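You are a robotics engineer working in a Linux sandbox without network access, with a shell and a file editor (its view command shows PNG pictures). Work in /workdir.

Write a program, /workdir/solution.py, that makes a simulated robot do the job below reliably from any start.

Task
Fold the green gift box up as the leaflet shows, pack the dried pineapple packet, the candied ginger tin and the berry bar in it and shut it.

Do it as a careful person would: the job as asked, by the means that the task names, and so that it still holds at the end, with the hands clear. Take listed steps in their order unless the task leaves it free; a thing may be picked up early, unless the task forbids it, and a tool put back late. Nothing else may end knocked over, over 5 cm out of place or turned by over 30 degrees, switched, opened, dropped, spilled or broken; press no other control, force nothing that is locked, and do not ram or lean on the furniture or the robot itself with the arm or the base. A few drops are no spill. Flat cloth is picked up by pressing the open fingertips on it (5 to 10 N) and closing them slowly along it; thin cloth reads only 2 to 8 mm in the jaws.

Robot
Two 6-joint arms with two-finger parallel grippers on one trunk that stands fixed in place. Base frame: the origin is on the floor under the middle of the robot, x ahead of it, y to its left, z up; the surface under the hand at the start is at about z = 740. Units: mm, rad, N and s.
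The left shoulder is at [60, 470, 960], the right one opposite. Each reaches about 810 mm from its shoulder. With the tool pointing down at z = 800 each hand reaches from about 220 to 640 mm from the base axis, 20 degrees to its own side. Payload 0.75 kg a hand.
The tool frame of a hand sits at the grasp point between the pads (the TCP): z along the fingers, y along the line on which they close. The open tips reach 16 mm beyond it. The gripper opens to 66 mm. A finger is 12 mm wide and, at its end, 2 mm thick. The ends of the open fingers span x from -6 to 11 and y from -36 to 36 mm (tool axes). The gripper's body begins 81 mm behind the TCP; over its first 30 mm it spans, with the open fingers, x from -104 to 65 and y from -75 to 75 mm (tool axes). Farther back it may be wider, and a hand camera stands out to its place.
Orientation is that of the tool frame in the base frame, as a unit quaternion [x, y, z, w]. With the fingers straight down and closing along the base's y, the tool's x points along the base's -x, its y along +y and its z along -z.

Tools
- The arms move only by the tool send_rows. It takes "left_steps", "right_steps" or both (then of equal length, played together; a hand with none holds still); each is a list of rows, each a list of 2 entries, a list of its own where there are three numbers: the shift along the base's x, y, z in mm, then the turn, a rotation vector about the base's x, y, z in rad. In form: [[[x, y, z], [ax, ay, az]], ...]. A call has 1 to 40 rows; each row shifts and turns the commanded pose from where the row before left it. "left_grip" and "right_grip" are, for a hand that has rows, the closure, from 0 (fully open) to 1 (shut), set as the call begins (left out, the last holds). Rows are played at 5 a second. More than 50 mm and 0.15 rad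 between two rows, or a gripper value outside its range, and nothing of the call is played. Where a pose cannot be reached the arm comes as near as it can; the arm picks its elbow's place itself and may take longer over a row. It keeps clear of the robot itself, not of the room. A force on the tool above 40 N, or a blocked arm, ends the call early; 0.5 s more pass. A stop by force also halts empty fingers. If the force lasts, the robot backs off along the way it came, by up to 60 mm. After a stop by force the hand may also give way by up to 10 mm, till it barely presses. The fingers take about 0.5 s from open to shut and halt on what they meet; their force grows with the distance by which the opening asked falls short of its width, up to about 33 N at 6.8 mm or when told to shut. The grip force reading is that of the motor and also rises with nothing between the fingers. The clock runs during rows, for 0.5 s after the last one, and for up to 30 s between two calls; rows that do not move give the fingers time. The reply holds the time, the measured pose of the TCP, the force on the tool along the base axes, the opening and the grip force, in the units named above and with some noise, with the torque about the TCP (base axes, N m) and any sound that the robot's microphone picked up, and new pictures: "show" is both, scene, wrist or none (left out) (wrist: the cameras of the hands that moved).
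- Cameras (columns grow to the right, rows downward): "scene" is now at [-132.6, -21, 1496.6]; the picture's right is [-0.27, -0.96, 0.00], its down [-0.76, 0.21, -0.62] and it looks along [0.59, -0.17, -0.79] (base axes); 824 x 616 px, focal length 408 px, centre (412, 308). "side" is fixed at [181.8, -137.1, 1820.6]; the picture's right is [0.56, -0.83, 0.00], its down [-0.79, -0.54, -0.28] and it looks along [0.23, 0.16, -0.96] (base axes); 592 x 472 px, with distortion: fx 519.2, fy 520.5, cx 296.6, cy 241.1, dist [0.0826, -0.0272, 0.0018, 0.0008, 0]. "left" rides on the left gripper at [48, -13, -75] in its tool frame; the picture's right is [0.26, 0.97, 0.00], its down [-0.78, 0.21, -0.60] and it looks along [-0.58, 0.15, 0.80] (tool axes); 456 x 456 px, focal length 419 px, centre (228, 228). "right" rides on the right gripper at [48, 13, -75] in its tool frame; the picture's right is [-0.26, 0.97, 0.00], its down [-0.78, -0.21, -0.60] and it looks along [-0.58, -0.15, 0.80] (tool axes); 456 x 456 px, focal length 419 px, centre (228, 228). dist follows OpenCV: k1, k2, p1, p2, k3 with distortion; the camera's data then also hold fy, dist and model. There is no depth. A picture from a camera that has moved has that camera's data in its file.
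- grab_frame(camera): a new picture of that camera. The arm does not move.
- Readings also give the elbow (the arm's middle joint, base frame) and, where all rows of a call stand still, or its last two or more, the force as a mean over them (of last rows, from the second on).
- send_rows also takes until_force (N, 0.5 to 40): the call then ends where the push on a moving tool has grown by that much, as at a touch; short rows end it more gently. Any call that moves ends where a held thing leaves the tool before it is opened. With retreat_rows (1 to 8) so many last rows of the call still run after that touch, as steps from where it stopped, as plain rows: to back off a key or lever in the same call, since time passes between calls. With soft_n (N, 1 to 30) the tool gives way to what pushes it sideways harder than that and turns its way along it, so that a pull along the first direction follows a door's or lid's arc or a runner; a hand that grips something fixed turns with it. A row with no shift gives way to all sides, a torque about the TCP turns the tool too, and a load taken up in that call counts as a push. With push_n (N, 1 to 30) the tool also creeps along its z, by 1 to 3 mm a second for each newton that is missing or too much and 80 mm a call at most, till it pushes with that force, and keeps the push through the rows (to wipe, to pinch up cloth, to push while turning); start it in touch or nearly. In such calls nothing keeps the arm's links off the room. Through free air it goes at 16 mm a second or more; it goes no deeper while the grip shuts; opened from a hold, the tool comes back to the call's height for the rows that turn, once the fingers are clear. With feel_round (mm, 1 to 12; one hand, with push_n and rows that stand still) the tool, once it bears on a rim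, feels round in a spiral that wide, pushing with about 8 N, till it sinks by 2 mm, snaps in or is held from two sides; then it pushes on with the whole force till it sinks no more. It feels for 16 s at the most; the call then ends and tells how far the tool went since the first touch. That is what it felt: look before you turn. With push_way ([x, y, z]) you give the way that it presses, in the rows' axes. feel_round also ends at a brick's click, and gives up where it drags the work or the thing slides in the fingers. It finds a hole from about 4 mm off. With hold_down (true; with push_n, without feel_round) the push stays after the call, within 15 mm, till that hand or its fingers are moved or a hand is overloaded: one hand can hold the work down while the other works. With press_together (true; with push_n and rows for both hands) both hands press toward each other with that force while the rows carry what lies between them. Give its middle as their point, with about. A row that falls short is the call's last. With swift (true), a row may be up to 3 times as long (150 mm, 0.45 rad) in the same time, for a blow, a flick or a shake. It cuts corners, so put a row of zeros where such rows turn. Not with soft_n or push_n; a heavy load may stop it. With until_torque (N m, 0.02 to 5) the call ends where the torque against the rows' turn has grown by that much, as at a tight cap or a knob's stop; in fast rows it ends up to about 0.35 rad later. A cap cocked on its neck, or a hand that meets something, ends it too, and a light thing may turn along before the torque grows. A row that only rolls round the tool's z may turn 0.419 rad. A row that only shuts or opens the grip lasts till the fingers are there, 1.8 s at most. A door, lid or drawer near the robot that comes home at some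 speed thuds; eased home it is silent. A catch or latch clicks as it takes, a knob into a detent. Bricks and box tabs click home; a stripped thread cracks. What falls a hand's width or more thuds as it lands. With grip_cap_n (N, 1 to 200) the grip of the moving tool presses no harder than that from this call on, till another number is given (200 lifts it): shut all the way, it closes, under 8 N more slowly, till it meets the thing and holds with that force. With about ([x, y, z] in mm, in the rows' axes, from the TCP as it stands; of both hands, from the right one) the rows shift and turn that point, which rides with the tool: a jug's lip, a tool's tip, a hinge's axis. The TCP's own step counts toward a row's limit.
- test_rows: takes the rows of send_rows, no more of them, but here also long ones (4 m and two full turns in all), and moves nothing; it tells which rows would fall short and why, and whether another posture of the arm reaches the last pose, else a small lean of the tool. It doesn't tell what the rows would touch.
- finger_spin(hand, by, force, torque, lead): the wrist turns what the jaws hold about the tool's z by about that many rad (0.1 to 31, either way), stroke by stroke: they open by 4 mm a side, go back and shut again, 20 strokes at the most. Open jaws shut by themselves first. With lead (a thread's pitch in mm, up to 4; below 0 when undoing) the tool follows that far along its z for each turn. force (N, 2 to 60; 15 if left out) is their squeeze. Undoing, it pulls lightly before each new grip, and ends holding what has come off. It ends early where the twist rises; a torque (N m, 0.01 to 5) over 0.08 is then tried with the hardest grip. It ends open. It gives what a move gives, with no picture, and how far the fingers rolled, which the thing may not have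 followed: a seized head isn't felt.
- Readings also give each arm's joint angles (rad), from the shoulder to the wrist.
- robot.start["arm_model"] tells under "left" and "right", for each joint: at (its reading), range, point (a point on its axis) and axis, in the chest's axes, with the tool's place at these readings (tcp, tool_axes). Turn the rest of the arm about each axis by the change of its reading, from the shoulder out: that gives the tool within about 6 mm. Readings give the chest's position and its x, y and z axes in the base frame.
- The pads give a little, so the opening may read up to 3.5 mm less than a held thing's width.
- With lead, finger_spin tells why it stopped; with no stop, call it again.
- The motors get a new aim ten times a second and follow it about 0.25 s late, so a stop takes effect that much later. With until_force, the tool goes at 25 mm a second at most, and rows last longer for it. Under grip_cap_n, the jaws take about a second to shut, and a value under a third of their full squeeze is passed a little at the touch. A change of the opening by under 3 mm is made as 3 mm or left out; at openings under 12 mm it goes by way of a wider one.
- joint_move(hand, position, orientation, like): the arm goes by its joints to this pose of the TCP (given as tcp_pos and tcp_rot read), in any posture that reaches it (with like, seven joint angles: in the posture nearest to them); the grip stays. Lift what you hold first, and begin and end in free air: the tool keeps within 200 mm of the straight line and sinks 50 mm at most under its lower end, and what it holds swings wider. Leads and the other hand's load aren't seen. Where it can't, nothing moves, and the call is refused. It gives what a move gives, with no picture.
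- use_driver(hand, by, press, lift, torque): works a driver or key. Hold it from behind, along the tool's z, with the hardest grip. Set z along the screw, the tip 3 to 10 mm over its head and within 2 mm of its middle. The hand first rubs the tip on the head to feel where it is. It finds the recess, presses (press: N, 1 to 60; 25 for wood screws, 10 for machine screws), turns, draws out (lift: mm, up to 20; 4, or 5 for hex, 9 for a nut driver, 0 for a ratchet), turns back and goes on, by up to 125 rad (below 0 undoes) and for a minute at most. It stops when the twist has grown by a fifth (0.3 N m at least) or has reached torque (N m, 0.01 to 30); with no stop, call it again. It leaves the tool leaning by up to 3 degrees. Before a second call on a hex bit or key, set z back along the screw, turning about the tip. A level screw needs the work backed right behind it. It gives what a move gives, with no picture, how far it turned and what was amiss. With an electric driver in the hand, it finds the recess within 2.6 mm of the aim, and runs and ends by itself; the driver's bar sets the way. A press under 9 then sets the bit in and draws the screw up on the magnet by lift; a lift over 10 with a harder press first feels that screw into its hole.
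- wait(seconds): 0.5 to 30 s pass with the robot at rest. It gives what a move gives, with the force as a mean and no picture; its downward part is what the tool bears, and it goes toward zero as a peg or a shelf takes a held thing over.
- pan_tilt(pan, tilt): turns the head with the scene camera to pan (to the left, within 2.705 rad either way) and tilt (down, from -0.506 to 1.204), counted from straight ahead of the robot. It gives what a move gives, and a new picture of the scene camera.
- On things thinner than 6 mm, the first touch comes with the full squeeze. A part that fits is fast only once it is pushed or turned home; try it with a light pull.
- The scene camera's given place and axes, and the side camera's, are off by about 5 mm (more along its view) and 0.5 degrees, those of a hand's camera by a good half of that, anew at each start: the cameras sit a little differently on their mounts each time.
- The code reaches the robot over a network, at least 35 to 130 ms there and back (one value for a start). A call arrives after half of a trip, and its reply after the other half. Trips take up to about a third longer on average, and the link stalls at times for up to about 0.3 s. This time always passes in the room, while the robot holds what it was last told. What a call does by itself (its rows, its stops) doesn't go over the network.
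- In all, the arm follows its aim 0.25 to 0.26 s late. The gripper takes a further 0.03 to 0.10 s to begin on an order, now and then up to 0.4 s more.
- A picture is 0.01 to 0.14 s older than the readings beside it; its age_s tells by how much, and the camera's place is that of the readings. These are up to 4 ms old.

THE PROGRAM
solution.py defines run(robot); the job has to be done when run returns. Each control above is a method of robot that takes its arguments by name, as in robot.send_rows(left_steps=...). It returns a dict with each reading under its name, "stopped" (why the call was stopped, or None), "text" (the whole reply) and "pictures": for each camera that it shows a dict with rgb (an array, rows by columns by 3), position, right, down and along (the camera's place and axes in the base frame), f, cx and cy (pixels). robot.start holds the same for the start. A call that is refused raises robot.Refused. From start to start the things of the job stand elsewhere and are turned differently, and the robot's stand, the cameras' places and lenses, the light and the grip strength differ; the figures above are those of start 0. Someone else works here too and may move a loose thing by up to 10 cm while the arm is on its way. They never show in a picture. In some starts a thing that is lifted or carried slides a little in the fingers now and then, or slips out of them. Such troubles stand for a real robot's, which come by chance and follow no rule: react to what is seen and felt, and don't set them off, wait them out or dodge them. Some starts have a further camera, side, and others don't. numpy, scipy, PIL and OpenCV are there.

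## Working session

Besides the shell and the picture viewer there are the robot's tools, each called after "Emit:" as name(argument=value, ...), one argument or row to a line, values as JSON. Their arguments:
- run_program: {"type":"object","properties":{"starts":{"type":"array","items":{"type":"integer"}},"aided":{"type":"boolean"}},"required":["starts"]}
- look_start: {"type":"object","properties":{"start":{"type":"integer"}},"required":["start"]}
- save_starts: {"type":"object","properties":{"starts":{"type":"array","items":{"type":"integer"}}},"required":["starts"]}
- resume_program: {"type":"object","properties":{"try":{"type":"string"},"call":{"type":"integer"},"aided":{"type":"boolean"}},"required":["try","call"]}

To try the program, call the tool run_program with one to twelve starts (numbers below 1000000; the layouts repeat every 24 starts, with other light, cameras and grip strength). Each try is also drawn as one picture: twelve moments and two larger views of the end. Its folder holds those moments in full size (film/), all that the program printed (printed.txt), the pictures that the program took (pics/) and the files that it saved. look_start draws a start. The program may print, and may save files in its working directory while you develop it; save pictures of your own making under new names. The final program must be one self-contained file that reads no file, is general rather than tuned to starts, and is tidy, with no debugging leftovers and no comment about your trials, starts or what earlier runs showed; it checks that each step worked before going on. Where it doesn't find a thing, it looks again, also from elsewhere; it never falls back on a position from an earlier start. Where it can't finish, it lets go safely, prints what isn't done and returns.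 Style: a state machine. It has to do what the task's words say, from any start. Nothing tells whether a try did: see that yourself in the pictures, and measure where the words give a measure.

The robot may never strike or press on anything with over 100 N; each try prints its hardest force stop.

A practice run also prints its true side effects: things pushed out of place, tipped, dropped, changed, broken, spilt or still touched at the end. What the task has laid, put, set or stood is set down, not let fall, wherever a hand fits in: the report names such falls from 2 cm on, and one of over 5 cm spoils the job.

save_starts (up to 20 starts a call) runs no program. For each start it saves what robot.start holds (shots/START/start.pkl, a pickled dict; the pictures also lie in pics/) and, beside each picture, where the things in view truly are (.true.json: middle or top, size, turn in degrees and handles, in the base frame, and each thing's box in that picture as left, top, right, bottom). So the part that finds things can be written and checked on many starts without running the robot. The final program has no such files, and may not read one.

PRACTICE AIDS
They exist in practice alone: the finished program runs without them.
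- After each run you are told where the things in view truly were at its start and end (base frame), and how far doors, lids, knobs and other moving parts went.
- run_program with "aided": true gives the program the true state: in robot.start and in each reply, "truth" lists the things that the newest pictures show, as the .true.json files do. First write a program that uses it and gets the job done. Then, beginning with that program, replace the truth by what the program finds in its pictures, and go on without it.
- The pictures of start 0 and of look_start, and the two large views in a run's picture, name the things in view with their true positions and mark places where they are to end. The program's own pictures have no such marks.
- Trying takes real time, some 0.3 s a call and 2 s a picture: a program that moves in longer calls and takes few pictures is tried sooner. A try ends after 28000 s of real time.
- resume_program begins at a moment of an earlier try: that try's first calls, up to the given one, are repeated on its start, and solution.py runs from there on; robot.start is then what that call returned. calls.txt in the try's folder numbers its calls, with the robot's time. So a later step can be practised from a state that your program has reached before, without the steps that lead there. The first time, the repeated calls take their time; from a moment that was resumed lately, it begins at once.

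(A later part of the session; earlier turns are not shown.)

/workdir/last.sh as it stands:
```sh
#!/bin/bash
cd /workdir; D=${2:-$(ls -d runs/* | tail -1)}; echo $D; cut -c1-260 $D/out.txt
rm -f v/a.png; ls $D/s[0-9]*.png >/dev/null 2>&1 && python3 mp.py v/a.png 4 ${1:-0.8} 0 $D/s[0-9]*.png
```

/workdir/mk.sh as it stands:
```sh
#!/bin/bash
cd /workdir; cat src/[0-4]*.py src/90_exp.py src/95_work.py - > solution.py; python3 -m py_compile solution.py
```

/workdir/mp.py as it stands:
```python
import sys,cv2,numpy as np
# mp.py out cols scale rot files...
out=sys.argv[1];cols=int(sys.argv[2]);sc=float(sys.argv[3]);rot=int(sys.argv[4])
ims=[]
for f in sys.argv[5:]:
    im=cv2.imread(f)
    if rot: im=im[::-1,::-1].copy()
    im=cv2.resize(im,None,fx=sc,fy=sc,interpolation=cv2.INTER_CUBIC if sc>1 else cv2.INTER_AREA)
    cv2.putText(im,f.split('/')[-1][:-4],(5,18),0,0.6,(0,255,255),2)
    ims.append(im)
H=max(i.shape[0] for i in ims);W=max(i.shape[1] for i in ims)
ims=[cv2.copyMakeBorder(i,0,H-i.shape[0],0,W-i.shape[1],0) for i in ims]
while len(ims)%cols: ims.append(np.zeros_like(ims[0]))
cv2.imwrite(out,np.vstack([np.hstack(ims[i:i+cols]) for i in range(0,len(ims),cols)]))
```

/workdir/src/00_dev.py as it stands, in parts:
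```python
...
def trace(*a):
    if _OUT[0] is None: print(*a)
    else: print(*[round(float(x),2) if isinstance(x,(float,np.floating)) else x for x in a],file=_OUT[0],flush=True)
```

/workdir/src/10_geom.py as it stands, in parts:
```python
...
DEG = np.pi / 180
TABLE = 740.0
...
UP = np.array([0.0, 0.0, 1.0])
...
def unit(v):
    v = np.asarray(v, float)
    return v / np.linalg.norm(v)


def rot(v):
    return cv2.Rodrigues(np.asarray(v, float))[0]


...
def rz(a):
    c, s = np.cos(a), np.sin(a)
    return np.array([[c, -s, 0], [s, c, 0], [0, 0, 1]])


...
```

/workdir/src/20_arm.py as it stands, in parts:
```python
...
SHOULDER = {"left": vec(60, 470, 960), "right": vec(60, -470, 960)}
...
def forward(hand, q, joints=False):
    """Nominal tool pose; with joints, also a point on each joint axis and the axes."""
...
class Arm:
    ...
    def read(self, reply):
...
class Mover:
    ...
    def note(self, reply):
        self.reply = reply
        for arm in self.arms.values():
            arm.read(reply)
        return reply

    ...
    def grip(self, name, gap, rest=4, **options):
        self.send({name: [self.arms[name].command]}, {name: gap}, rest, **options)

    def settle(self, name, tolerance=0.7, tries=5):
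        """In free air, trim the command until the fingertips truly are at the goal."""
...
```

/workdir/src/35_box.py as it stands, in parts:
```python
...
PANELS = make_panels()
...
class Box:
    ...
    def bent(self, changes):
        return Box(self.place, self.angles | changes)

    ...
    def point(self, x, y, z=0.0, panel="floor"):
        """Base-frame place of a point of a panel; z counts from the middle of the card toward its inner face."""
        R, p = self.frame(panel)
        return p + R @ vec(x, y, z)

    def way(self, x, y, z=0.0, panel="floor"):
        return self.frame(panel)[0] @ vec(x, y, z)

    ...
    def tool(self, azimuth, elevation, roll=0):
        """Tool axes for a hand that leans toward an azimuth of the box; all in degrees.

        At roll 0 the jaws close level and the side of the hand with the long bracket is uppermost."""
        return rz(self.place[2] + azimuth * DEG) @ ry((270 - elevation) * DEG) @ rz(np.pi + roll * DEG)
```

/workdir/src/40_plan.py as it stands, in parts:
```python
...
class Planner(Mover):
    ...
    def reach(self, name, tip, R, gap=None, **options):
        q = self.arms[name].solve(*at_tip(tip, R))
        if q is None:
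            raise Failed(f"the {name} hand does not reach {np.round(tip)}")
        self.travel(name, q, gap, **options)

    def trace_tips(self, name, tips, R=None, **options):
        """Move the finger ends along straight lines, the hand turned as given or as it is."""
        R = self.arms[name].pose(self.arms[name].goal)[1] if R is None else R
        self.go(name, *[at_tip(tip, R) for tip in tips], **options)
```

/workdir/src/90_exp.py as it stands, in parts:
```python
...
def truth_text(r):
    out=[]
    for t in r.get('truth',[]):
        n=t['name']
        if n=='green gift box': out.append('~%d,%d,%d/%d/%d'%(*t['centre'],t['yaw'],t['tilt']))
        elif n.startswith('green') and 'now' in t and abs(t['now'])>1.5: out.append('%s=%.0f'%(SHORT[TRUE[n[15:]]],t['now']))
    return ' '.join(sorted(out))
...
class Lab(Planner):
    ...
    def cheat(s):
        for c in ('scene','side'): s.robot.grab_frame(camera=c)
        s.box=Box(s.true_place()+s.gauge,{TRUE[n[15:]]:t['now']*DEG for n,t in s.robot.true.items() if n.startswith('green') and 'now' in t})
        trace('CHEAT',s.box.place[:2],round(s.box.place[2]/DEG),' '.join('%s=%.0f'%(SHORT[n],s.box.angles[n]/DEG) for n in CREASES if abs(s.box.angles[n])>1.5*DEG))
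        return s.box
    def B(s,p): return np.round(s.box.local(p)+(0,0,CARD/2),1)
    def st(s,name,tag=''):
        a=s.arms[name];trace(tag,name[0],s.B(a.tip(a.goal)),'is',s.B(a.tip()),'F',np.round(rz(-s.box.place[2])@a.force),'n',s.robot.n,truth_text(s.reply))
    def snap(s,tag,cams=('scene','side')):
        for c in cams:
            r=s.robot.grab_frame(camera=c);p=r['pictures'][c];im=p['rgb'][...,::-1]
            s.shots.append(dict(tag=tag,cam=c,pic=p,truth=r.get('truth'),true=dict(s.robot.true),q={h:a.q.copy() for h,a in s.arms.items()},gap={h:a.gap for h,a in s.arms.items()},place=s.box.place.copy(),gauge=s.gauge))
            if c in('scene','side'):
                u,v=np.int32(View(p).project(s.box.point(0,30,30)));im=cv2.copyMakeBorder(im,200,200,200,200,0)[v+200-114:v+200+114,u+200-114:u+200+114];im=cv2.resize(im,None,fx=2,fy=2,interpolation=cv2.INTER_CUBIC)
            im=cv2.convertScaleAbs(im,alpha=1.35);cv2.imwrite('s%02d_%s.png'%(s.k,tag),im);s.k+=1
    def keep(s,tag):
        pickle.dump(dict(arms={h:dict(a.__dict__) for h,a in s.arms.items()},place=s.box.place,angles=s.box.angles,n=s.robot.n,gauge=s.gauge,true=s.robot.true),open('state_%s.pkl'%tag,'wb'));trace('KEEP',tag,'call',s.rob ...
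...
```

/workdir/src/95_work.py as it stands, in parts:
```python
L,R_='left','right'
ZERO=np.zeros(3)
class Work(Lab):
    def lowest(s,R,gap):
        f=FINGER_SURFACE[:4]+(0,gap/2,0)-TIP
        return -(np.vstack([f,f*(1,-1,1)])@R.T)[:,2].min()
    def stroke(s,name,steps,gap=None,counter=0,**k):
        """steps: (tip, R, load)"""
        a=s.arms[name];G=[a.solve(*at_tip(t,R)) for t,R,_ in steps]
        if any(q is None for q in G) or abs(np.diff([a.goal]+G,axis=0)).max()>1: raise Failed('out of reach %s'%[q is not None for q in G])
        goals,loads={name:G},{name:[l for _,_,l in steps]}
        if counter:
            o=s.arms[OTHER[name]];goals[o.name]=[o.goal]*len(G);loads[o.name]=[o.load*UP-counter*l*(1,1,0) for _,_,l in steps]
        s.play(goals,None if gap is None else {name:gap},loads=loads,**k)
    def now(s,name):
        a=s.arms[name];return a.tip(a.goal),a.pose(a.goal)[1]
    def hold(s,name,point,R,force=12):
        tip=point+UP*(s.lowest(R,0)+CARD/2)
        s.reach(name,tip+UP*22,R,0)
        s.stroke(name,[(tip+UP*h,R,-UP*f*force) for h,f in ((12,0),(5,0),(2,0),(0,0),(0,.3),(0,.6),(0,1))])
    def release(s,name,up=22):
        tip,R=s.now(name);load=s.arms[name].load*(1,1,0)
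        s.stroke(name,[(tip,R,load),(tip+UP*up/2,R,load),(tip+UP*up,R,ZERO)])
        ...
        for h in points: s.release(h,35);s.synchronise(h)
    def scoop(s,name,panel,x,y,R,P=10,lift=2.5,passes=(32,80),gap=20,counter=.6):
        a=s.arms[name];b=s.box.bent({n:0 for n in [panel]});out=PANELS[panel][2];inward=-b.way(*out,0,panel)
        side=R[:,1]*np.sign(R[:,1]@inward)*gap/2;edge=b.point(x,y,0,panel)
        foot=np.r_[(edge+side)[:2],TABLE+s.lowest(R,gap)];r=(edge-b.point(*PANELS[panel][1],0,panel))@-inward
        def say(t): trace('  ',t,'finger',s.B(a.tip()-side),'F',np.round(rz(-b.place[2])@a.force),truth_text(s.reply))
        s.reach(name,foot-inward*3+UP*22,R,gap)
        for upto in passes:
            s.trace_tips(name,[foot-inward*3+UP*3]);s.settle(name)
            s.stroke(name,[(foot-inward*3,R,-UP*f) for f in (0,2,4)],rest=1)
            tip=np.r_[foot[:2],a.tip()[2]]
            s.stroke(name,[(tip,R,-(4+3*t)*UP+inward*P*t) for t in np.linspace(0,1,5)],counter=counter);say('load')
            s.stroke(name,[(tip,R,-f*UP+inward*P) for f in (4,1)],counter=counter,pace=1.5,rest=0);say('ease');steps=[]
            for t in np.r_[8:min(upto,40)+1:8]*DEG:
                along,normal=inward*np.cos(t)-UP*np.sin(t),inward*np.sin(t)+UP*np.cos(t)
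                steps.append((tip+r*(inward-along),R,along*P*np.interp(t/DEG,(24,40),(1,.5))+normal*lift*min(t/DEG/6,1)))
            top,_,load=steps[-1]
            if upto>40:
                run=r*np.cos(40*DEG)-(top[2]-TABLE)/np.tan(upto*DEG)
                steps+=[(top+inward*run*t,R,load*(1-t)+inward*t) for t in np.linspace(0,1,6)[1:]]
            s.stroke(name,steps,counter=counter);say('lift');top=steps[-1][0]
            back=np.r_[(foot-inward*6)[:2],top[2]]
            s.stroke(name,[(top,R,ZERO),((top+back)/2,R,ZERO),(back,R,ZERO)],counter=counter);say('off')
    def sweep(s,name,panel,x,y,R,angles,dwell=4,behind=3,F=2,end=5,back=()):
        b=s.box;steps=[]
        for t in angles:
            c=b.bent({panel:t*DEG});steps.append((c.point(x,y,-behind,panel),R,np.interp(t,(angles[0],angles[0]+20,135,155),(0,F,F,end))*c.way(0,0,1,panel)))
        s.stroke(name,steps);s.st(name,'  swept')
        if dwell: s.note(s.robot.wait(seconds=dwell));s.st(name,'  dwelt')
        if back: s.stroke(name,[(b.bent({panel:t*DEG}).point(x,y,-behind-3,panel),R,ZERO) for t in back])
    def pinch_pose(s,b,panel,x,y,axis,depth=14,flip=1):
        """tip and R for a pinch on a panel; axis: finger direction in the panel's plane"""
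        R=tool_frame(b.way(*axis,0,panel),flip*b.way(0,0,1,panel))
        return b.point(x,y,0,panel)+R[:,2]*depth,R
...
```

```bash
cd /workdir && cat > an11.py <<'E'
exec(open('off.py').read())
import glob
d=pickle.load(open(sorted(glob.glob('runs/%s*'%sys.argv[1]))[0]+'/shots.pkl','rb'))
for k,e in enumerate(d['log'][int(sys.argv[2]):]):
    for h in sys.argv[3:]:
        c,q,F,T,load,g=e[h];J=np.cross(*(lambda r:(r[3],r[0]-r[2]))(forward(h,q,True)));ax=forward(h,q,True)[3]
        print(k,h[0],'cmd-q mm',(forward(h,c)[0]-forward(h,q)[0]).round(1),'deg',((c-q)/DEG).round(2),'F',F.round(),'load',load.round(),'tau',(J@F/1000+ax@T).round(1))
E
python3 an11.py 040 2 left; python3 an11.py 040 -3 right; ls runs/040_start12 runs/040_start12/film; tail -5 runs/040_start12/calls.txt | cut -c1-200
```

```text
0 l cmd-q mm [ -8.2  17.2 -28.6] deg [0.25 1.58 1.46 1.55 1.18 0.17] F [ 4. -8. 20.] load [ -0.  -0. -16.] tau [ -0.7 -14.3  -9.9  -1.2  -3.   -0.2]
1 l cmd-q mm [ -8.1  17.1 -28.7] deg [0.27 1.64 1.33 1.5  1.32 0.09] F [ 4. -7. 20.] load [ -0.  -0. -16.] tau [ -0.1 -14.5  -9.7  -1.1  -3.   -0.1]
2 l cmd-q mm [ -8.1  17.1 -28.7] deg [0.27 1.64 1.33 1.5  1.32 0.09] F [ 4. -7. 20.] load [ -0.  -0. -16.] tau [ -0.1 -14.7 -10.   -1.1  -3.1  -0.1]
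3 l cmd-q mm [ -8.1  17.  -28.7] deg [0.27 1.66 1.3  1.51 1.33 0.06] F [ 4. -8. 20.] load [ -0.  -0. -16.] tau [ -0.5 -14.8 -10.   -1.2  -3.   -0.1]
4 l cmd-q mm [ -8.1  17.  -28.7] deg [0.27 1.66 1.3  1.51 1.33 0.06] F [ 5. -6. 20.] load [ -0.  -0. -16.] tau [  0.6 -14.5  -9.9  -1.   -3.1  -0.1]
5 l cmd-q mm [ -8.   16.9 -28.7] deg [ 0.26  1.68  1.26  1.59  1.33 -0.13] F [ 4. -7. 19.] load [ -0.  -0. -16.] tau [ -0.4 -14.1  -9.5  -1.1  -2.9  -0.1]
6 l cmd-q mm [ -8.   16.9 -28.7] deg [ 0.26  1.68  1.26  1.59  1.33 -0.13] F [ 3. -7. 20.] load [ -0.  -0. -16.] tau [ -0.5 -14.6  -9.8  -1.1  -2.9  -0.1]
7 l cmd-q mm [ -8.   16.9 -28.7] deg [ 0.26  1.68  1.26  1.59  1.33 -0.13] F [ 3. -7. 21.] load [ -0.  -0. -16.] tau [ -0.6 -14.8  -9.9  -1.2  -2.9  -0.1]
8 l cmd-q mm [ -8.   16.8 -28.6] deg [ 0.25  1.68  1.23  1.62  1.35 -0.16] F [ 4. -7. 19.] load [ -0.  -0. -16.] tau [ -0.7 -14.   -9.5  -1.1  -2.8  -0.1]
9 l cmd-q mm [-40.9  -0.6 -32.3] deg [-2.91  1.93  1.65 -0.37  1.27  1.3 ] F [0. 1. 2.] load [ -6.  -0. -16.] tau [ 0.3 -0.9 -0.4 -0.  -0.  -0. ]
0 r cmd-q mm [ 3.   3.1 10.7] deg [-0.07 -1.5   0.06 -0.29  0.16  0.25] F [ 1.  3. -2.] load [0. 0. 0.] tau [ 0.4  0.2 -1.   0.  -0.7  0. ]
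1 r cmd-q mm [-0.6 -1.3 -1.2] deg [-0.    0.14  0.05  0.06  0.17  0.52] F [-0.  2. 12.] load [-0. -0. -4.] tau [ 0.4 -5.2 -3.  -0.2 -0.3 -0. ]
2 r cmd-q mm [23.2 -9.3  2. ] deg [-3.16  0.07 -0.45 -1.45 -0.57  0.06] F [ 0.  1. -0.] load [10.  0. -7.] tau [ 0.2  0.  -0.3  0.  -0.2 -0. ]
runs/040_start12:
calls.txt
film
film.png
out.txt
pics
printed.txt
s00_fail.png
s01_fail.png
shots.pkl
solution.py

runs/040_start12/film:
00_130s.png
01_130s.png
02_134s.png
03_134s.png
04_143s.png
05_143s.png
06_150s.png
07_150s.png
08_152s.png
09_152s.png
10_153s.png
11_153s.png
59 148.8 s send_rows
60 150.2 s send_rows
61 152.2 s send_rows
62 152.4 s grab_frame
63 152.6 s grab_frame
```

```bash
cd /workdir && ./last.sh 1.0 >/dev/null; python3 -c "
from PIL import Image
im=Image.open('runs/040_start12/film.png');print(im.size)"
```

```text
(1280, 1000)
```

```bash
cd /workdir && ./mk.sh <<'E'
def exp(s):
    s.load('031_start12','B');s.release(L);b=s.cheat()
    s.hold(L,b.point(-30,25),b.tool(-170,56,-90),16);s.st(L,'hold');s.keep('h');s.watch=False
    tip,R=s.now(L);inward=b.way(0,1)
    for sign in (-1,1):
        for f in (1,2,3,4,5,6,4,2,0):
            s.stroke(L,[(tip,R,-16*UP+sign*f*inward)],rest=0);s.st(L,sign*f)
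    s.stroke(L,[(tip,R,-16*UP-f*inward) for f in (1.5,3,4.5,6)],rest=1);s.st(L,'fast')
E
```

```text
(no output)
```

Emit:
resume_program(
  try="031_start12",
  call=47,
  aided=true,
)

```text
start 12: the program ran to its end; ended at 155 s after 24 calls; force stops 0; side effects: giftbox is still touched; picture: runs/041_start12/film.png
truly, at the start (base frame, mm): green gift box middle [368.0, 4.0, 741.0], turned -112.0 degrees; dried pineapple packet middle [271.0, 241.0, 753.0], turned 171.0 degrees; green gift box inside top [371.0, 3.0, 742.0], turned -112.0 degrees; candied ginger tin middle [461.0, 250.0, 753.0], turned 5.0 degrees; berry bar middle [565.0, 259.0, 750.0], turned 122.0 degrees; lamp post middle [531.0, 348.0, 835.0], turned -90.0 degrees; lamp post middle [531.0, 402.0, 835.0], turned -90.0 degrees; green gift box right outer wall middle [326.0, -99.0, 741.0], turned to -0.0 degrees (shut 90.0, open 0.0); kale marker middle [415.0, 375.0, 775.0], turned -90.0 degrees; basil marker middle [465.0, 375.0, 775.0], turned -90.0 degrees; green gift box right wall top middle [316.0, -124.0, 741.0], turned to -0.0 degrees (shut 90.0, open 0.0); green gift box back wall middle [438.0, -24.0, 741.0], turned to -0.0 degrees (shut 90.0, open 0.0); green gift box right back ear middle [398.0, -121.0, 741.0], turned to 0.0 degrees (shut 90.0, open 0.0); green gift box front wall middle [297.0, 32.0, 741.0], turned to 0.0 degrees (shut 90.0, open 0.0); green gift box right front ear middle [259.0, -66.0, 741.0], turned to -0.0 degrees (shut 90.0, open 0.0); chard marker middle [365.0, 375.0, 775.0], turned -90.0 degrees
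truly, at the end (base frame, mm): green gift box middle [392.0, -97.0, 741.0], turned -89.0 degrees; dried pineapple packet middle [271.0, 241.0, 753.0], turned 171.0 degrees; green gift box inside top [396.0, -97.0, 742.0], turned -89.0 degrees; candied ginger tin middle [461.0, 250.0, 753.0], turned 5.0 degrees; berry bar middle [565.0, 259.0, 750.0], turned 122.0 degrees; green gift box right outer wall middle [394.0, -208.0, 741.0], turned to 0.0 degrees (shut 90.0, open 0.0); green gift box right wall top middle [395.0, -235.0, 741.0], turned to 0.8 degrees (shut 90.0, open 0.0); green gift box right inner wall middle [395.0, -261.0, 741.0], turned to -0.0 degrees (shut 90.0, open 0.0); green gift box back wall middle [468.0, -95.0, 741.0], turned to 0.0 degrees (shut 90.0, open 0.0); green gift box right back ear middle [468.0, -201.0, 741.0], turned to 0.1 degrees (shut 90.0, open 0.0); green gift box left outer wall middle [391.0, 14.0, 741.0], turned to 0.2 degrees (shut 90.0, open 0.0); green gift box right front ear middle [320.0, -203.0, 741.0], turned to 0.0 degrees (shut 90.0, open 0.0); green gift box left wall top middle [390.0, 42.0, 741.0], turned to 0.9 degrees (shut 90.0, open 0.0); green gift box front wall middle [317.0, -98.0, 741.0], turned to 0.2 degrees (shut 90.0, open 0.0); green gift box left front ear middle [316.0, 8.0, 741.0], turned to 0.0 degrees (shut 90.0, open 0.0); green gift box left inner wall middle [390.0, 68.0, 742.0], turned to -0.0 degrees (shut 90.0, open 0.0)
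truly, parts that move: green gift box right outer wall turns from 90 (shut) to 0 (open) degrees: -0 at the start, -0 to 0.1 on the way, 0 at the end; green gift box right wall top turns from 90 (shut) to 0 (open) degrees: -0 at the start, -0 to 1 on the way, 0.8 at the end; green gift box back wall turns from 90 (shut) to 0 (open) degrees: -0 at the start, -0 to 0.2 on the way, 0 at the end; green gift box right back ear turns from 90 (shut) to 0 (open) degrees: 0 at the start, 0 to 0.1 on the way, 0.1 at the end; green gift box front wall turns from 90 (shut) to 0 (open) degrees: 0 at the start, 0 to 0.2 on the way, 0.2 at the end; green gift box right front ear turns from 90 (shut) to 0 (open) degrees: -0 at the start, -0 to 0.1 on the way, 0 at the end; green gift box right inner wall turns from 90 (shut) to 0 (open) degrees: -0 at the start, -0 to -0 on the way, -0 at the end; green gift box left outer wall turns from 90 (shut) to 0 (open) degrees: 0.2 at the start, 0.1 to 0.4 on the way, 0.2 at the end
```

```bash
cd /workdir && ./last.sh
```

```text
runs/041_start12
CHEAT [391.77 -93.79] -89 
hold l [-30.   25.    2.6] is [-30.   25.5   1.7] F [10.  5. 18.] n 52 ~386,-104,741/-89/0
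KEEP h call 52
-1 l [-30.   25.    2.6] is [-30.1  25.4   1.6] F [ 7.  6. 18.] n 53 ~386,-104,741/-89/0
-2 l [-30.   25.    2.6] is [-30.5  24.9   1.6] F [ 5.  6. 20.] n 54 ~385,-104,741/-89/0
-3 l [-30.   25.    2.6] is [-30.8  24.5   1.3] F [ 5.  6. 20.] n 55 ~385,-103,741/-89/0
-4 l [-30.   25.    2.6] is [-31.1  24.2   1.3] F [ 6.  9. 19.] n 56 ~385,-103,741/-89/0
-5 l [-30.   25.    2.6] is [-31.1  23.9   1.4] F [ 7.  9. 18.] n 57 ~384,-103,741/-89/0
-6 l [-30.   25.    2.6] is [-31.5  22.1   1.3] F [ 1.  9. 20.] n 58 ~383,-102,741/-89/0
-4 l [-30.   25.    2.6] is [-32.2  21.4   1.5] F [-0.  3. 10.] n 59 ~382,-102,741/-89/0
-2 l [-30.   25.    2.6] is [-32.4  21.2   1.5] F [1. 1. 9.] n 60 ~382,-102,741/-89/0
0 l [-30.   25.    2.6] is [-32.4  21.2   1.5] F [ 0. -0. 10.] n 61 ~382,-102,741/-89/0
1 l [-30.   25.    2.6] is [-32.4  21.2   1.8] F [ 2. -1.  8.] n 62 ~382,-102,741/-89/0
2 l [-30.   25.    2.6] is [-32.4  21.2   1.7] F [ 0. -3. 10.] n 63 ~382,-102,741/-89/0
3 l [-30.   25.    2.6] is [-32.5  21.4   1.8] F [-1. -5.  8.] n 64 ~382,-102,741/-89/0
4 l [-30.   25.    2.6] is [-33.3  24.1   2.1] F [ 0. -4. 11.] n 65 ~385,-101,741/-89/0
5 l [-30.   25.    2.6] is [-37.4  31.8   2.1] F [-0. -3.  8.] n 66 ~391,-98,741/-89/0
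6 l [-30.   25.    2.6] is [-38.7  33.3   2.1] F [ 1. -5. 10.] n 67 ~393,-97,741/-89/0
4 l [-30.   25.    2.6] is [-39.3  34.5   1.6] F [ 1. -1. 23.] n 68 ~394,-96,741/-89/0
2 l [-30.   25.    2.6] is [-39.3  34.5   1.5] F [ 1.  2. 20.] n 69 ~394,-96,741/-89/0
0 l [-30.   25.    2.6] is [-39.5  34.3   1.5] F [ 3.  5. 17.] n 70 ~394,-96,741/-89/0
fast l [-30.   25.    2.6] is [-39.1  33.    1.2] F [-1.  9. 20.] n 71 ~392,-97,741/-89/0
```

```bash
cd /workdir && ./mk.sh <<'E'
def exp(s):
    s.load('041_start12','h');b=s.box;name=R_;a=s.arms[R_];R=b.tool(-90,76,-90);gap=20;inward=b.way(0,1)
    side=R[:,1]*np.sign(R[:,1]@inward)*gap/2;edge=b.point(20,-101,0);foot=np.r_[(edge+side)[:2],TABLE+s.lowest(R,gap)]
    s.reach(name,foot-inward*3+UP*22,R,gap)
    s.trace_tips(name,[foot-inward*3+UP*3]);s.settle(name)
    s.stroke(name,[(foot-inward*3,R,-UP*f) for f in (0,2,4)],rest=1);s.st(R_)
    tip=np.r_[foot[:2],a.tip()[2]];s.keep('d')
    for t in np.linspace(0,1,5):
        s.stroke(name,[(tip,R,-(4+3*t)*UP+inward*10*t)],counter=.6,rest=0);s.st(R_,t);s.st(L,'     ')
    s.snap('x',('scene','right','left'))
E
```

```text
(no output)
```

Emit:
resume_program(
  try="041_start12",
  call=52,
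  aided=true,
)

```text
start 12: the program ran to its end; ended at 153 s after 13 calls; force stops 1, the hardest at 40 N; side effects: giftbox is still touched; picture: runs/042_start12/film.png
truly, at the start (base frame, mm): green gift box middle [368.0, 4.0, 741.0], turned -112.0 degrees; dried pineapple packet middle [271.0, 241.0, 753.0], turned 171.0 degrees; green gift box inside top [371.0, 3.0, 742.0], turned -112.0 degrees; candied ginger tin middle [461.0, 250.0, 753.0], turned 5.0 degrees; berry bar middle [565.0, 259.0, 750.0], turned 122.0 degrees; lamp post middle [531.0, 348.0, 835.0], turned -90.0 degrees; lamp post middle [531.0, 402.0, 835.0], turned -90.0 degrees; green gift box right outer wall middle [326.0, -99.0, 741.0], turned to -0.0 degrees (shut 90.0, open 0.0); kale marker middle [415.0, 375.0, 775.0], turned -90.0 degrees; basil marker middle [465.0, 375.0, 775.0], turned -90.0 degrees; green gift box right wall top middle [316.0, -124.0, 741.0], turned to -0.0 degrees (shut 90.0, open 0.0); green gift box back wall middle [438.0, -24.0, 741.0], turned to -0.0 degrees (shut 90.0, open 0.0); green gift box right back ear middle [398.0, -121.0, 741.0], turned to 0.0 degrees (shut 90.0, open 0.0); green gift box front wall middle [297.0, 32.0, 741.0], turned to 0.0 degrees (shut 90.0, open 0.0); green gift box right front ear middle [259.0, -66.0, 741.0], turned to -0.0 degrees (shut 90.0, open 0.0); chard marker middle [365.0, 375.0, 775.0], turned -90.0 degrees
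truly, at the end (base frame, mm): green gift box middle [387.0, -103.0, 741.0], turned -87.0 degrees; dried pineapple packet middle [271.0, 241.0, 753.0], turned 171.0 degrees; green gift box inside top [391.0, -103.0, 742.0], turned -87.0 degrees; candied ginger tin middle [461.0, 250.0, 753.0], turned 5.0 degrees; berry bar middle [565.0, 259.0, 750.0], turned 122.0 degrees; green gift box front wall middle [312.0, -106.0, 741.0], turned to 0.0 degrees (shut 90.0, open 0.0); green gift box back wall middle [463.0, -99.0, 741.0], turned to 0.2 degrees (shut 90.0, open 0.0); green gift box left outer wall middle [382.0, 8.0, 741.0], turned to 0.5 degrees (shut 90.0, open 0.0); green gift box left back ear middle [457.0, 6.0, 741.0], turned to 0.1 degrees (shut 90.0, open 0.0); green gift box right front ear middle [318.0, -212.0, 741.0], turned to 0.6 degrees (shut 90.0, open 0.0); green gift box left wall top middle [381.0, 35.0, 741.0], turned to 0.8 degrees (shut 90.0, open 0.0); green gift box left front ear middle [308.0, -1.0, 741.0], turned to 0.1 degrees (shut 90.0, open 0.0); green gift box left inner wall middle [379.0, 62.0, 742.0], turned to -0.0 degrees (shut 90.0, open 0.0); green gift box lid middle [538.0, -96.0, 741.0], turned to -0.2 degrees (shut 90.0, open 0.0); green gift box right outer wall middle [393.0, -214.0, 741.0], turned to 0.5 degrees (shut 90.0, open 0.0); green gift box left lid wing middle [535.0, 0.0, 741.0], turned to 0.0 degrees (shut 90.0, open 0.0)
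truly, parts that move: green gift box right outer wall turns from 90 (shut) to 0 (open) degrees: -0 at the start, -0 to 0.5 on the way, 0.5 at the end; green gift box right wall top turns from 90 (shut) to 0 (open) degrees: -0 at the start, -0 to 1 on the way, 1 at the end; green gift box back wall turns from 90 (shut) to 0 (open) degrees: -0 at the start, -0 to 0.2 on the way, 0.2 at the end; green gift box right back ear turns from 90 (shut) to 0 (open) degrees: 0 at the start, 0 to 0.6 on the way, 0.6 at the end; green gift box front wall turns from 90 (shut) to 0 (open) degrees: 0 at the start, 0 to 0.2 on the way, 0 at the end; green gift box right front ear turns from 90 (shut) to 0 (open) degrees: -0 at the start, -0 to 0.6 on the way, 0.6 at the end; green gift box right inner wall turns from 90 (shut) to 0 (open) degrees: -0 at the start, -0 to -0 on the way, -0 at the end; green gift box left outer wall turns from 90 (shut) to 0 (open) degrees: 0.2 at the start, 0.2 to 0.5 on the way, 0.5 at the end
```

```bash
cd /workdir && ./last.sh 1.0
```

```text
runs/042_start12
 r [ 20.  -94.3   2.9] is [ 20.3 -96.4   1.7] F [-2.  1.  7.] n 58 ~385,-103,741/-89/0
KEEP d call 58
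0.0 r [ 20.  -91.3   1.7] is [ 20.2 -96.    1.8] F [ 7. -5. 14.] n 59 ~385,-103,741/-89/0
      l [-30.   25.    2.6] is [-30.8  25.1   1.5] F [ 7.  4. 19.] n 59 ~385,-103,741/-89/0
0.25 r [ 20.  -91.3   1.7] is [ 20.4 -95.7   1.9] F [  8. -10.  15.] n 60 ~385,-103,741/-89/0
      l [-30.   25.    2.6] is [-31.7  24.4   1.3] F [ 6.  6. 19.] n 60 ~385,-103,741/-89/0
0.5 r [ 20.  -91.3   1.7] is [ 20.1 -95.    2.2] F [  6. -12.  16.] n 61 ~384,-102,741/-89/0
      l [-30.   25.    2.6] is [-32.2  23.9   1.1] F [ 3.  5. 20.] n 61 ~384,-102,741/-89/0
0.75 r [ 20.  -91.3   1.7] is [ 19.7 -93.6   2.4] F [  4. -14.  13.] n 62 ~384,-102,741/-89/0
      l [-30.   25.    2.6] is [-32.2  23.8   1. ] F [ 3.  6. 20.] n 62 ~384,-102,741/-89/0
   TEXT 63 stops so far: 1, the hardest at 40 N
   TEXT 63 stopped in row 1 (left hand): the force on the tool passed its limit at 40 N (the readings are from after the stop); the commanded pose is now the measured one
888, in stroke
    s.play(goals,None if gap is None else {name:gap},loads=loads,**k)
    ~~~~~~^^^^^^^^^^^^^^^^^^^^^^^^^^^^^^^^^^^^^^^^^^^^^^^^^^^^^^^^^^^
  File "solution.py", line 815, in play
    super().play(goals,gaps,*a,**k)
    ~~~~~~~~~~~~^^^^^^^^^^^^^^^^^^^
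  File "solution.py", line 339, in play
    self.send(commands, gaps, rest, **options)
    ~~~~~~~~~^^^^^^^^^^^^^^^^^^^^^^^^^^^^^^^^^
  File "solution.py", line 360, in send
    raise Failed(f"a move was stopped: {reply['stopped']}")
<run_path>.Failed: a move was stopped: stopped in row 1 (left hand): the force on the tool passed its limit at 40 N (the readings are from after the stop); the commanded pose is now the measured one
```

View /workdir/v/a.png

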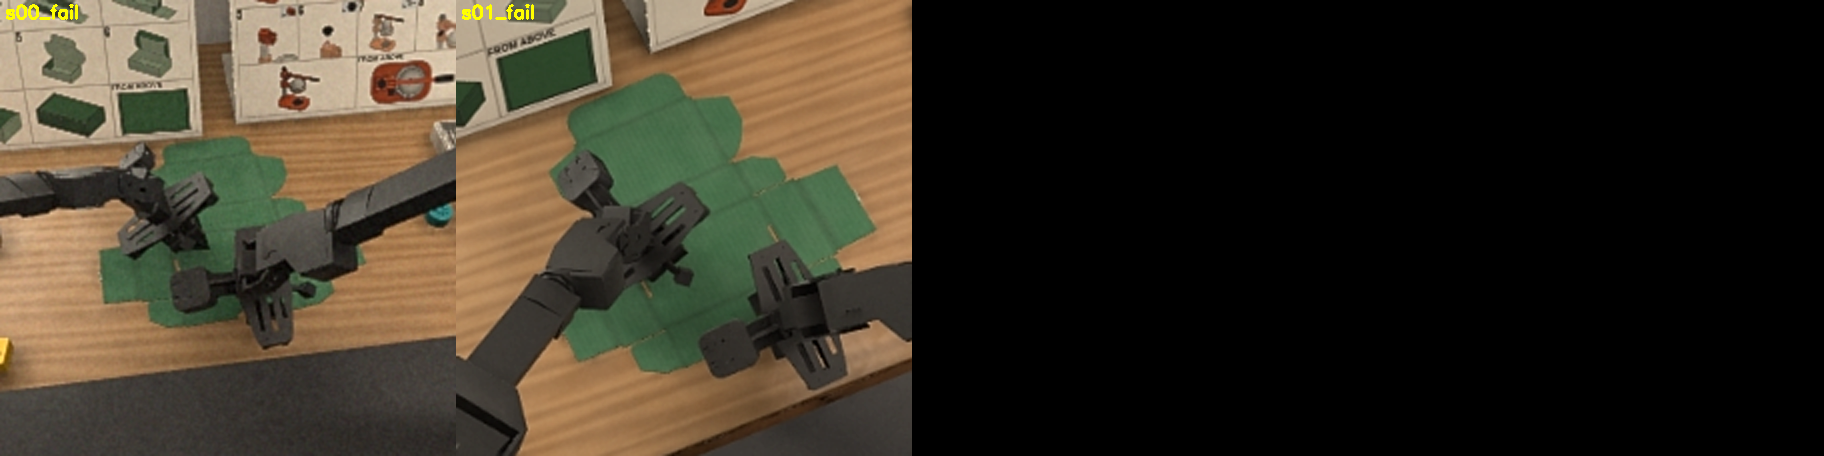

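```bash
cd /workdir && python3 - <<'E'
s=open('src/95_work.py').read()
i=s.index("    def scoop(");j=s.index("    def sweep(")
s=s[:i]+'''    def scoop(s,name,panel,x,y,R,P=7,N=3,lift=2.5,passes=(32,80),gap=20,counter=.5):
        a=s.arms[name];b=s.box.bent({n:0 for n in [panel]});out=PANELS[panel][2];inward=-b.way(*out,0,panel)
        side=R[:,1]*np.sign(R[:,1]@inward)*gap/2;edge=b.point(x,y,0,panel)
        foot=np.r_[(edge+side-3*inward)[:2],TABLE+s.lowest(R,gap)];r=(edge-b.point(*PANELS[panel][1],0,panel))@-inward
        soft=unit(np.cross(UP,foot-SHOULDER[name]));soft=soft*np.sign(soft@inward)
        def say(t): trace('  ',t,'finger',s.B(a.tip()-side),'F',np.round(rz(-b.place[2])@a.force),truth_text(s.reply))
        s.reach(name,foot+UP*22,R,gap)
        for upto in passes:
            s.trace_tips(name,[foot+UP*12,foot+UP*4]);s.settle(name)
            s.stroke(name,[(foot+UP*2,R,ZERO),(foot,R,ZERO),(foot,R,-UP*N)],rest=1);say('down')
            s.stroke(name,[(foot,R,-N*UP+soft*P*t) for t in np.linspace(0,1,6)[1:]],counter=counter);say('load')
            s.stroke(name,[(foot,R,soft*P)],counter=counter,pace=1.5,rest=0);say('ease');steps=[]
            for t in np.r_[8:min(upto,40)+1:8]*DEG:
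                along,normal=inward*np.cos(t)-UP*np.sin(t),inward*np.sin(t)+UP*np.cos(t)
                steps.append((foot+(r+3)*inward-r*along,R,(soft*P+along-inward)*np.interp(t/DEG,(24,40),(1,.6))+normal*lift))
            top,_,load=steps[-1]
            if upto>40:
                run=r*np.cos(40*DEG)-(top[2]-TABLE)/np.tan(upto*DEG)
                steps+=[(top+inward*run*t,R,load*(1-t)+inward*t) for t in np.linspace(0,1,6)[1:]]
            s.stroke(name,steps,counter=counter);say('lift');top=steps[-1][0]
            back=np.r_[(foot-inward*3)[:2],top[2]]
            s.stroke(name,[(top,R,ZERO),((top+back)/2,R,ZERO),(back,R,ZERO)],counter=counter);say('off')
'''+s[j:]
open('src/95_work.py','w').write(s)
E
./mk.sh <<'E'
def exp(s):
    s.load('041_start12','h');b=s.box
    s.scoop(R_,'front',20,-101,b.tool(-90,76,-90))
    b=s.cheat();s.keep('scooped');t0=b.angles['front']/DEG
    if t0<20: return
    Rr=b.tool(-75,58,0)
    s.reach(R_,b.bent({'front':(t0-15)*DEG}).point(45,-98,-10,'front'),Rr,0)
    s.sweep(R_,'front',45,-88,Rr,np.r_[np.arange(t0-5,150,10),155],dwell=20,back=(140,120,100,85,70))
    s.trace_tips(R_,[s.now(R_)[0]+b.way(0,-15,30)]);b=s.cheat();s.note(s.robot.wait(seconds=20));s.st(R_);s.keep('front')
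E
```

```text
(no output)
```

Emit:
resume_program(
  try="041_start12",
  call=52,
  aided=true,
)

```text
start 12: the program ran to its end; ended at 173 s after 24 calls; force stops 1, the hardest at 40 N; side effects: giftbox is still touched; picture: runs/043_start12/film.png
truly, at the start (base frame, mm): green gift box middle [368.0, 4.0, 741.0], turned -112.0 degrees; dried pineapple packet middle [271.0, 241.0, 753.0], turned 171.0 degrees; green gift box inside top [371.0, 3.0, 742.0], turned -112.0 degrees; candied ginger tin middle [461.0, 250.0, 753.0], turned 5.0 degrees; berry bar middle [565.0, 259.0, 750.0], turned 122.0 degrees; lamp post middle [531.0, 348.0, 835.0], turned -90.0 degrees; lamp post middle [531.0, 402.0, 835.0], turned -90.0 degrees; green gift box right outer wall middle [326.0, -99.0, 741.0], turned to -0.0 degrees (shut 90.0, open 0.0); kale marker middle [415.0, 375.0, 775.0], turned -90.0 degrees; basil marker middle [465.0, 375.0, 775.0], turned -90.0 degrees; green gift box right wall top middle [316.0, -124.0, 741.0], turned to -0.0 degrees (shut 90.0, open 0.0); green gift box back wall middle [438.0, -24.0, 741.0], turned to -0.0 degrees (shut 90.0, open 0.0); green gift box right back ear middle [398.0, -121.0, 741.0], turned to 0.0 degrees (shut 90.0, open 0.0); green gift box front wall middle [297.0, 32.0, 741.0], turned to 0.0 degrees (shut 90.0, open 0.0); green gift box right front ear middle [259.0, -66.0, 741.0], turned to -0.0 degrees (shut 90.0, open 0.0); chard marker middle [365.0, 375.0, 775.0], turned -90.0 degrees
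truly, at the end (base frame, mm): green gift box middle [390.0, -100.0, 741.0], turned -87.0 degrees; dried pineapple packet middle [271.0, 241.0, 753.0], turned 171.0 degrees; green gift box inside top [394.0, -100.0, 742.0], turned -87.0 degrees; candied ginger tin middle [461.0, 250.0, 753.0], turned 5.0 degrees; berry bar middle [565.0, 259.0, 750.0], turned 122.0 degrees; green gift box front wall middle [315.0, -105.0, 746.0], turned to 11.4 degrees (shut 90.0, open 0.0); green gift box back wall middle [466.0, -96.0, 741.0], turned to 0.0 degrees (shut 90.0, open 0.0); green gift box left outer wall middle [383.0, 11.0, 741.0], turned to 0.5 degrees (shut 90.0, open 0.0); green gift box left back ear middle [457.0, 10.0, 741.0], turned to 0.0 degrees (shut 90.0, open 0.0); green gift box right front ear middle [322.0, -210.0, 746.0], turned to 0.1 degrees (shut 90.0, open 0.0); green gift box left wall top middle [381.0, 38.0, 741.0], turned to 0.8 degrees (shut 90.0, open 0.0); green gift box left front ear middle [309.0, 1.0, 746.0], turned to 0.0 degrees (shut 90.0, open 0.0); green gift box left inner wall middle [380.0, 64.0, 742.0], turned to -0.0 degrees (shut 90.0, open 0.0); green gift box lid middle [540.0, -91.0, 741.0], turned to -0.0 degrees (shut 90.0, open 0.0); green gift box right outer wall middle [396.0, -211.0, 741.0], turned to 0.2 degrees (shut 90.0, open 0.0); green gift box left lid wing middle [536.0, 5.0, 741.0], turned to 0.0 degrees (shut 90.0, open 0.0)
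truly, parts that move: green gift box right outer wall turns from 90 (shut) to 0 (open) degrees: -0 at the start, -0 to 0.2 on the way, 0.2 at the end; green gift box right wall top turns from 90 (shut) to 0 (open) degrees: -0 at the start, -0 to 1 on the way, 0.9 at the end; green gift box back wall turns from 90 (shut) to 0 (open) degrees: -0 at the start, -0 to 0.2 on the way, 0 at the end; green gift box right back ear turns from 90 (shut) to 0 (open) degrees: 0 at the start, 0 to 0.1 on the way, 0.1 at the end; green gift box front wall turns from 90 (shut) to 0 (open) degrees: 0 at the start, 0 to 11.4 on the way, 11.4 at the end; green gift box right front ear turns from 90 (shut) to 0 (open) degrees: -0 at the start, -0 to 0.1 on the way, 0.1 at the end; green gift box right inner wall turns from 90 (shut) to 0 (open) degrees: -0 at the start, -0 to -0 on the way, -0 at the end; green gift box left outer wall turns from 90 (shut) to 0 (open) degrees: 0.2 at the start, 0.2 to 0.5 on the way, 0.5 at the end
```

```bash
cd /workdir && ./last.sh 1.0
```

```text
runs/043_start12
   down finger [  21.  -104.7   -0.7] F [-0. -1. 12.] ~385,-103,741/-89/0
   load finger [  23.4 -101.7   -0.2] F [-2. -7.  8.] ~385,-102,741/-89/0
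   ease finger [  26.3 -100.4    0.2] F [-1. -9. -1.] ~385,-102,741/-89/0
   lift finger [ 33.7 -71.4  29.8] F [ 1.  0. -3.] ~385,-102,741/-89/0
   off finger [  19.6 -107.6   27.2] F [-2.  2. -2.] ~385,-101,741/-89/0
   down finger [  20.5 -104.8   -0.3] F [-0.  0.  9.] ~385,-101,741/-89/0
   load finger [  22.2 -101.4   -0.2] F [-4. -6.  5.] ~385,-101,741/-89/0
   ease finger [  24.7 -100.     0.3] F [ 0. -8. -3.] F=2 ~385,-101,741/-88/0
   NEAR 74 right {'hands': 11}
   TEXT 74 stops so far: 1, the hardest at 40 N
   TEXT 74 stopped in row 5 (left hand): the force on the tool passed its limit at 40 N (the readings are from after the stop); the commanded pose is now the measured one
888, in stroke
    s.play(goals,None if gap is None else {name:gap},loads=loads,**k)
    ~~~~~~^^^^^^^^^^^^^^^^^^^^^^^^^^^^^^^^^^^^^^^^^^^^^^^^^^^^^^^^^^^
  File "solution.py", line 815, in play
    super().play(goals,gaps,*a,**k)
    ~~~~~~~~~~~~^^^^^^^^^^^^^^^^^^^
  File "solution.py", line 339, in play
    self.send(commands, gaps, rest, **options)
    ~~~~~~~~~^^^^^^^^^^^^^^^^^^^^^^^^^^^^^^^^^
  File "solution.py", line 360, in send
    raise Failed(f"a move was stopped: {reply['stopped']}")
<run_path>.Failed: a move was stopped: stopped in row 5 (left hand): the force on the tool passed its limit at 40 N (the readings are from after the stop); the commanded pose is now the measured one
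```

```bash
cd /workdir && cat >> src/95_work.py <<'E'
    def tilted(s,b,t,**ang):
        """the box with its floor raised by t about the front crease"""
        c=b.bent({k:v*DEG for k,v in ang.items()});f0=c.frame;piv=b.point(0,-50.6);T=rot(b.way(1,0)*t*DEG)
        class X:
            def way(_,*a): return T@c.way(*a)
            def point(_,*a): return piv+T@(c.point(*a)-piv)
        return X()
E
./mk.sh <<'E'
def exp(s):
    s.load('035_start12','pinched');b=s.box;f=1
    P=lambda c:s.pinch_pose(c,'right wing',110,132,(-1,0),14,f)
    s.release(L);s.hold(L,b.point(-20,-80),b.tool(-150,60,-90),10);s.st(L,'hold')
    s.stroke(R_,[(*P(s.tilted(b,t,lid=-t*.7)),1.5*UP) for t in range(4,57,4)]);s.note(s.robot.wait(seconds=3));s.st(R_,'up')
    s.release(L,12);tip,R=s.now(L);s.trace_tips(L,[tip+b.way(-20,-60,50)]);s.st(R_,'free')
    s.stroke(R_,[(*P(s.tilted(b,t,lid=-t*.7,back=(52-t)*.4)),ZERO) for t in range(52,-1,-4)]);s.st(R_,'down')
    b=s.cheat();s.hold(L,b.point(-20,-5),b.tool(-170,55,-90),14);s.st(L,'hold');s.keep('lifted')
    def z(part,F,lid):
        steps=[]
        for t in part:
            c=b.bent({'back':t*DEG,'lid':(lid(t)-t)*DEG});steps.append((*P(c),F*c.way(0,0,1,'back')))
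        s.stroke(R_,steps);s.st(R_,t)
    z(range(25,166,10),3,lambda t:min(t*.2,15));s.note(s.robot.wait(seconds=25));s.st(R_,'dwell')
    z((140,125,110,100,95),0,lambda t:20)
    s.grip(R_,24);tip,R=s.now(R_);s.trace_tips(R_,[tip-R[:,2]*35]);b=s.cheat()
    s.release(L);s.hold(L,b.point(-45,18),b.tool(-160,54,-90),10);s.st(L,'hold');s.keep('back');t0=b.angles['front']/DEG
    if t0<15: return
    Rr=b.tool(-75,58,0)
    s.reach(R_,b.point(45,-110,5),Rr,0)
    s.sweep(R_,'front',45,-88,Rr,np.r_[np.arange(t0-5,150,10),155],dwell=25,back=(140,120,100,85,70))
    s.trace_tips(R_,[s.now(R_)[0]+b.way(0,-15,30)]);b=s.cheat();s.note(s.robot.wait(seconds=20));s.st(R_);s.keep('front');s.snap('a')
E
```

```text
(no output)
```

Emit:
resume_program(
  try="035_start12",
  call=79,
  aided=true,
)

```text
start 12: the program ran to its end; ended at 306 s after 32 calls; force stops 0; side effects: giftbox is still touched; picture: runs/044_start12/film.png
truly, at the start (base frame, mm): green gift box middle [368.0, 4.0, 741.0], turned -112.0 degrees; dried pineapple packet middle [271.0, 241.0, 753.0], turned 171.0 degrees; green gift box inside top [371.0, 3.0, 742.0], turned -112.0 degrees; candied ginger tin middle [461.0, 250.0, 753.0], turned 5.0 degrees; berry bar middle [565.0, 259.0, 750.0], turned 122.0 degrees; lamp post middle [531.0, 348.0, 835.0], turned -90.0 degrees; lamp post middle [531.0, 402.0, 835.0], turned -90.0 degrees; green gift box right outer wall middle [326.0, -99.0, 741.0], turned to -0.0 degrees (shut 90.0, open 0.0); kale marker middle [415.0, 375.0, 775.0], turned -90.0 degrees; basil marker middle [465.0, 375.0, 775.0], turned -90.0 degrees; green gift box right wall top middle [316.0, -124.0, 741.0], turned to -0.0 degrees (shut 90.0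, open 0.0); green gift box back wall middle [438.0, -24.0, 741.0], turned to -0.0 degrees (shut 90.0, open 0.0); green gift box right back ear middle [398.0, -121.0, 741.0], turned to 0.0 degrees (shut 90.0, open 0.0); green gift box front wall middle [297.0, 32.0, 741.0], turned to 0.0 degrees (shut 90.0, open 0.0); green gift box right front ear middle [259.0, -66.0, 741.0], turned to -0.0 degrees (shut 90.0, open 0.0); chard marker middle [365.0, 375.0, 775.0], turned -90.0 degrees
truly, at the end (base frame, mm): green gift box middle [383.0, -99.0, 741.0], turned -90.0 degrees; dried pineapple packet middle [271.0, 241.0, 753.0], turned 171.0 degrees; green gift box inside top [387.0, -99.0, 742.0], turned -90.0 degrees; candied ginger tin middle [461.0, 250.0, 753.0], turned 5.0 degrees; berry bar middle [565.0, 259.0, 750.0], turned 122.0 degrees; green gift box left outer wall middle [382.0, 12.0, 741.0], turned to 0.1 degrees (shut 90.0, open 0.0); green gift box back wall middle [438.0, -98.0, 766.0], turned to 79.7 degrees (shut 90.0, open 0.0); green gift box right front ear middle [310.0, -204.0, 748.0], turned to 0.0 degrees (shut 90.0, open 0.0); green gift box front wall middle [308.0, -99.0, 749.0], turned to 17.7 degrees (shut 90.0, open 0.0); green gift box left front ear middle [309.0, 7.0, 749.0], turned to 1.2 degrees (shut 90.0, open 0.0); green gift box left lid wing middle [494.0, -3.0, 791.0], turned to 1.2 degrees (shut 90.0, open 0.0); green gift box left inner wall middle [382.0, 66.0, 742.0], turned to 0.0 degrees (shut 90.0, open 0.0); green gift box lid middle [492.0, -98.0, 790.0], turned to -79.4 degrees (shut 90.0, open 0.0); green gift box right outer wall middle [383.0, -210.0, 741.0], turned to 0.2 degrees (shut 90.0, open 0.0);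 green gift box right wall top middle [383.0, -237.0, 741.0], turned to 0.7 degrees (shut 90.0, open 0.0); green gift box right inner wall middle [383.0, -264.0, 742.0], turned to -0.0 degrees (shut 90.0, open 0.0)
truly, parts that move: green gift box right outer wall turns from 90 (shut) to 0 (open) degrees: -0 at the start, -0 to 0.5 on the way, 0.2 at the end; green gift box right wall top turns from 90 (shut) to 0 (open) degrees: -0 at the start, -0 to 0.9 on the way, 0.7 at the end; green gift box back wall turns from 90 (shut) to 0 (open) degrees: -0 at the start, -3.4 to 149 on the way, 79.7 at the end; green gift box right back ear turns from 90 (shut) to 0 (open) degrees: 0 at the start, -27.7 to 0.1 on the way, -12.5 at the end; green gift box front wall turns from 90 (shut) to 0 (open) degrees: 0 at the start, 0 to 57 on the way, 17.7 at the end; green gift box right front ear turns from 90 (shut) to 0 (open) degrees: -0 at the start, -0 to -0 on the way, 0 at the end; green gift box right lid wing turns from 90 (shut) to 0 (open) degrees: 64.2 at the start, 54.1 to 64.2 on the way, 63.7 at the end; green gift box left outer wall turns from 90 (shut) to 0 (open) degrees: 0.2 at the start, 0 to 0.6 on the way, 0.1 at the end
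```

```bash
cd /workdir && ./last.sh 1.0
```

```text
runs/044_start12
hold l [-20.  -80.    2.5] is [-20.5 -80.1   1.7] F [ 6.  2. 13.] n 82 rW=64 ~387,-102,741/-89/0
up r [ 85.1  58.8 152.3] is [ 85.   58.6 152.7] F [-2.  3. -2.] n 84 B=-3 F=57 Lid=-37 rW=64 ~363,-102,784/-89/57
   NEAR 86 left {'fixed': 9}
free r [ 85.1  58.8 152.3] is [ 84.6  58.5 154.6] F [-2.  2. -1.] n 86 F=30 Lid=-19 rW=54 ~344,-108,797/-92/39
down r [ 85.1 120.5  46. ] is [ 84.5 120.6  47.5] F [0. 1. 1.] n 87 B=4 F=30 Lid=11 rW=64 ~385,-101,746/-89/6
CHEAT [390.77 -90.79] -89 F=30 B=4 Lid=11 rW=64
hold l [-20.   -5.    2.6] is [-20.9  -4.8   1.6] F [ 7.  4. 15.] n 91 B=19 F=30 rW=64 ~385,-100,741/-89/0
KEEP lifted call 91
165 r [85.2 26.6 38.7] is [86.6 35.  49.5] F [ 4.  0. 18.] n 92 B=147 F=30 Lid=-138 lBE=-20 rBE=-20 rW=62 ~384,-100,741/-89/0
dwell r [85.2 26.6 38.7] is [86.2 34.1 47.7] F [ 2.  0. 16.] n 93 B=149 F=30 Lid=-140 lBE=-26 lW=2 rBE=-28 rW=62 ~384,-100,741/-90/0
95 r [85.2 69.  78.2] is [87.  68.3 75.3] F [ 1. -3. -2.] n 94 B=94 F=30 Lid=-79 lBE=-11 rBE=-12 rW=64 ~383,-100,741/-90/0
CHEAT [388.77 -89.79] -90 F=30 B=81 Lid=-79 lBE=-11 rBE=-12 rW=64
hold l [-45.   18.    2.6] is [-45.8  19.    1.6] F [ 4.  3. 12.] n 101 B=80 F=30 Lid=-79 lBE=-11 rBE=-12 rW=64 ~383,-100,741/-90/0
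KEEP back call 101
   NEAR 102 right {'fixed': -13}
   TEXT 102 right hand out of reach, approached as far as the arm can: row 18 (row 18: the arm would meet the robot's body; short by 4.0 mm and 0.017 rad)
   NEAR 103 right {'fixed': 11}
  swept r [ 45.  -18.   19.3] is [60.8 -6.3 18.5] F [ 2. -2.  1.] n 103 B=80 F=18 lBE=-11 rBE=-12 ~383,-99,741/-90/0
  dwelt r [ 45.  -18.   19.3] is [59.3 -4.6 18.4] F [ 1. -1.  0.] n 104 B=80 F=18 lBE=-11 rBE=-12 ~383,-99,741/-90/0
CHEAT [388.77 -88.79] -90 F=18 B=80 Lid=-79 lBE=-11 rBE=-12 rW=64
 r [ 46.  -84.   63.8] is [ 56.7 -73.1  67. ] F [-1.  1. -1.] n 109 B=80 F=18 Lid=-79 ~383,-99,741/-90/0
KEEP front call 109
```

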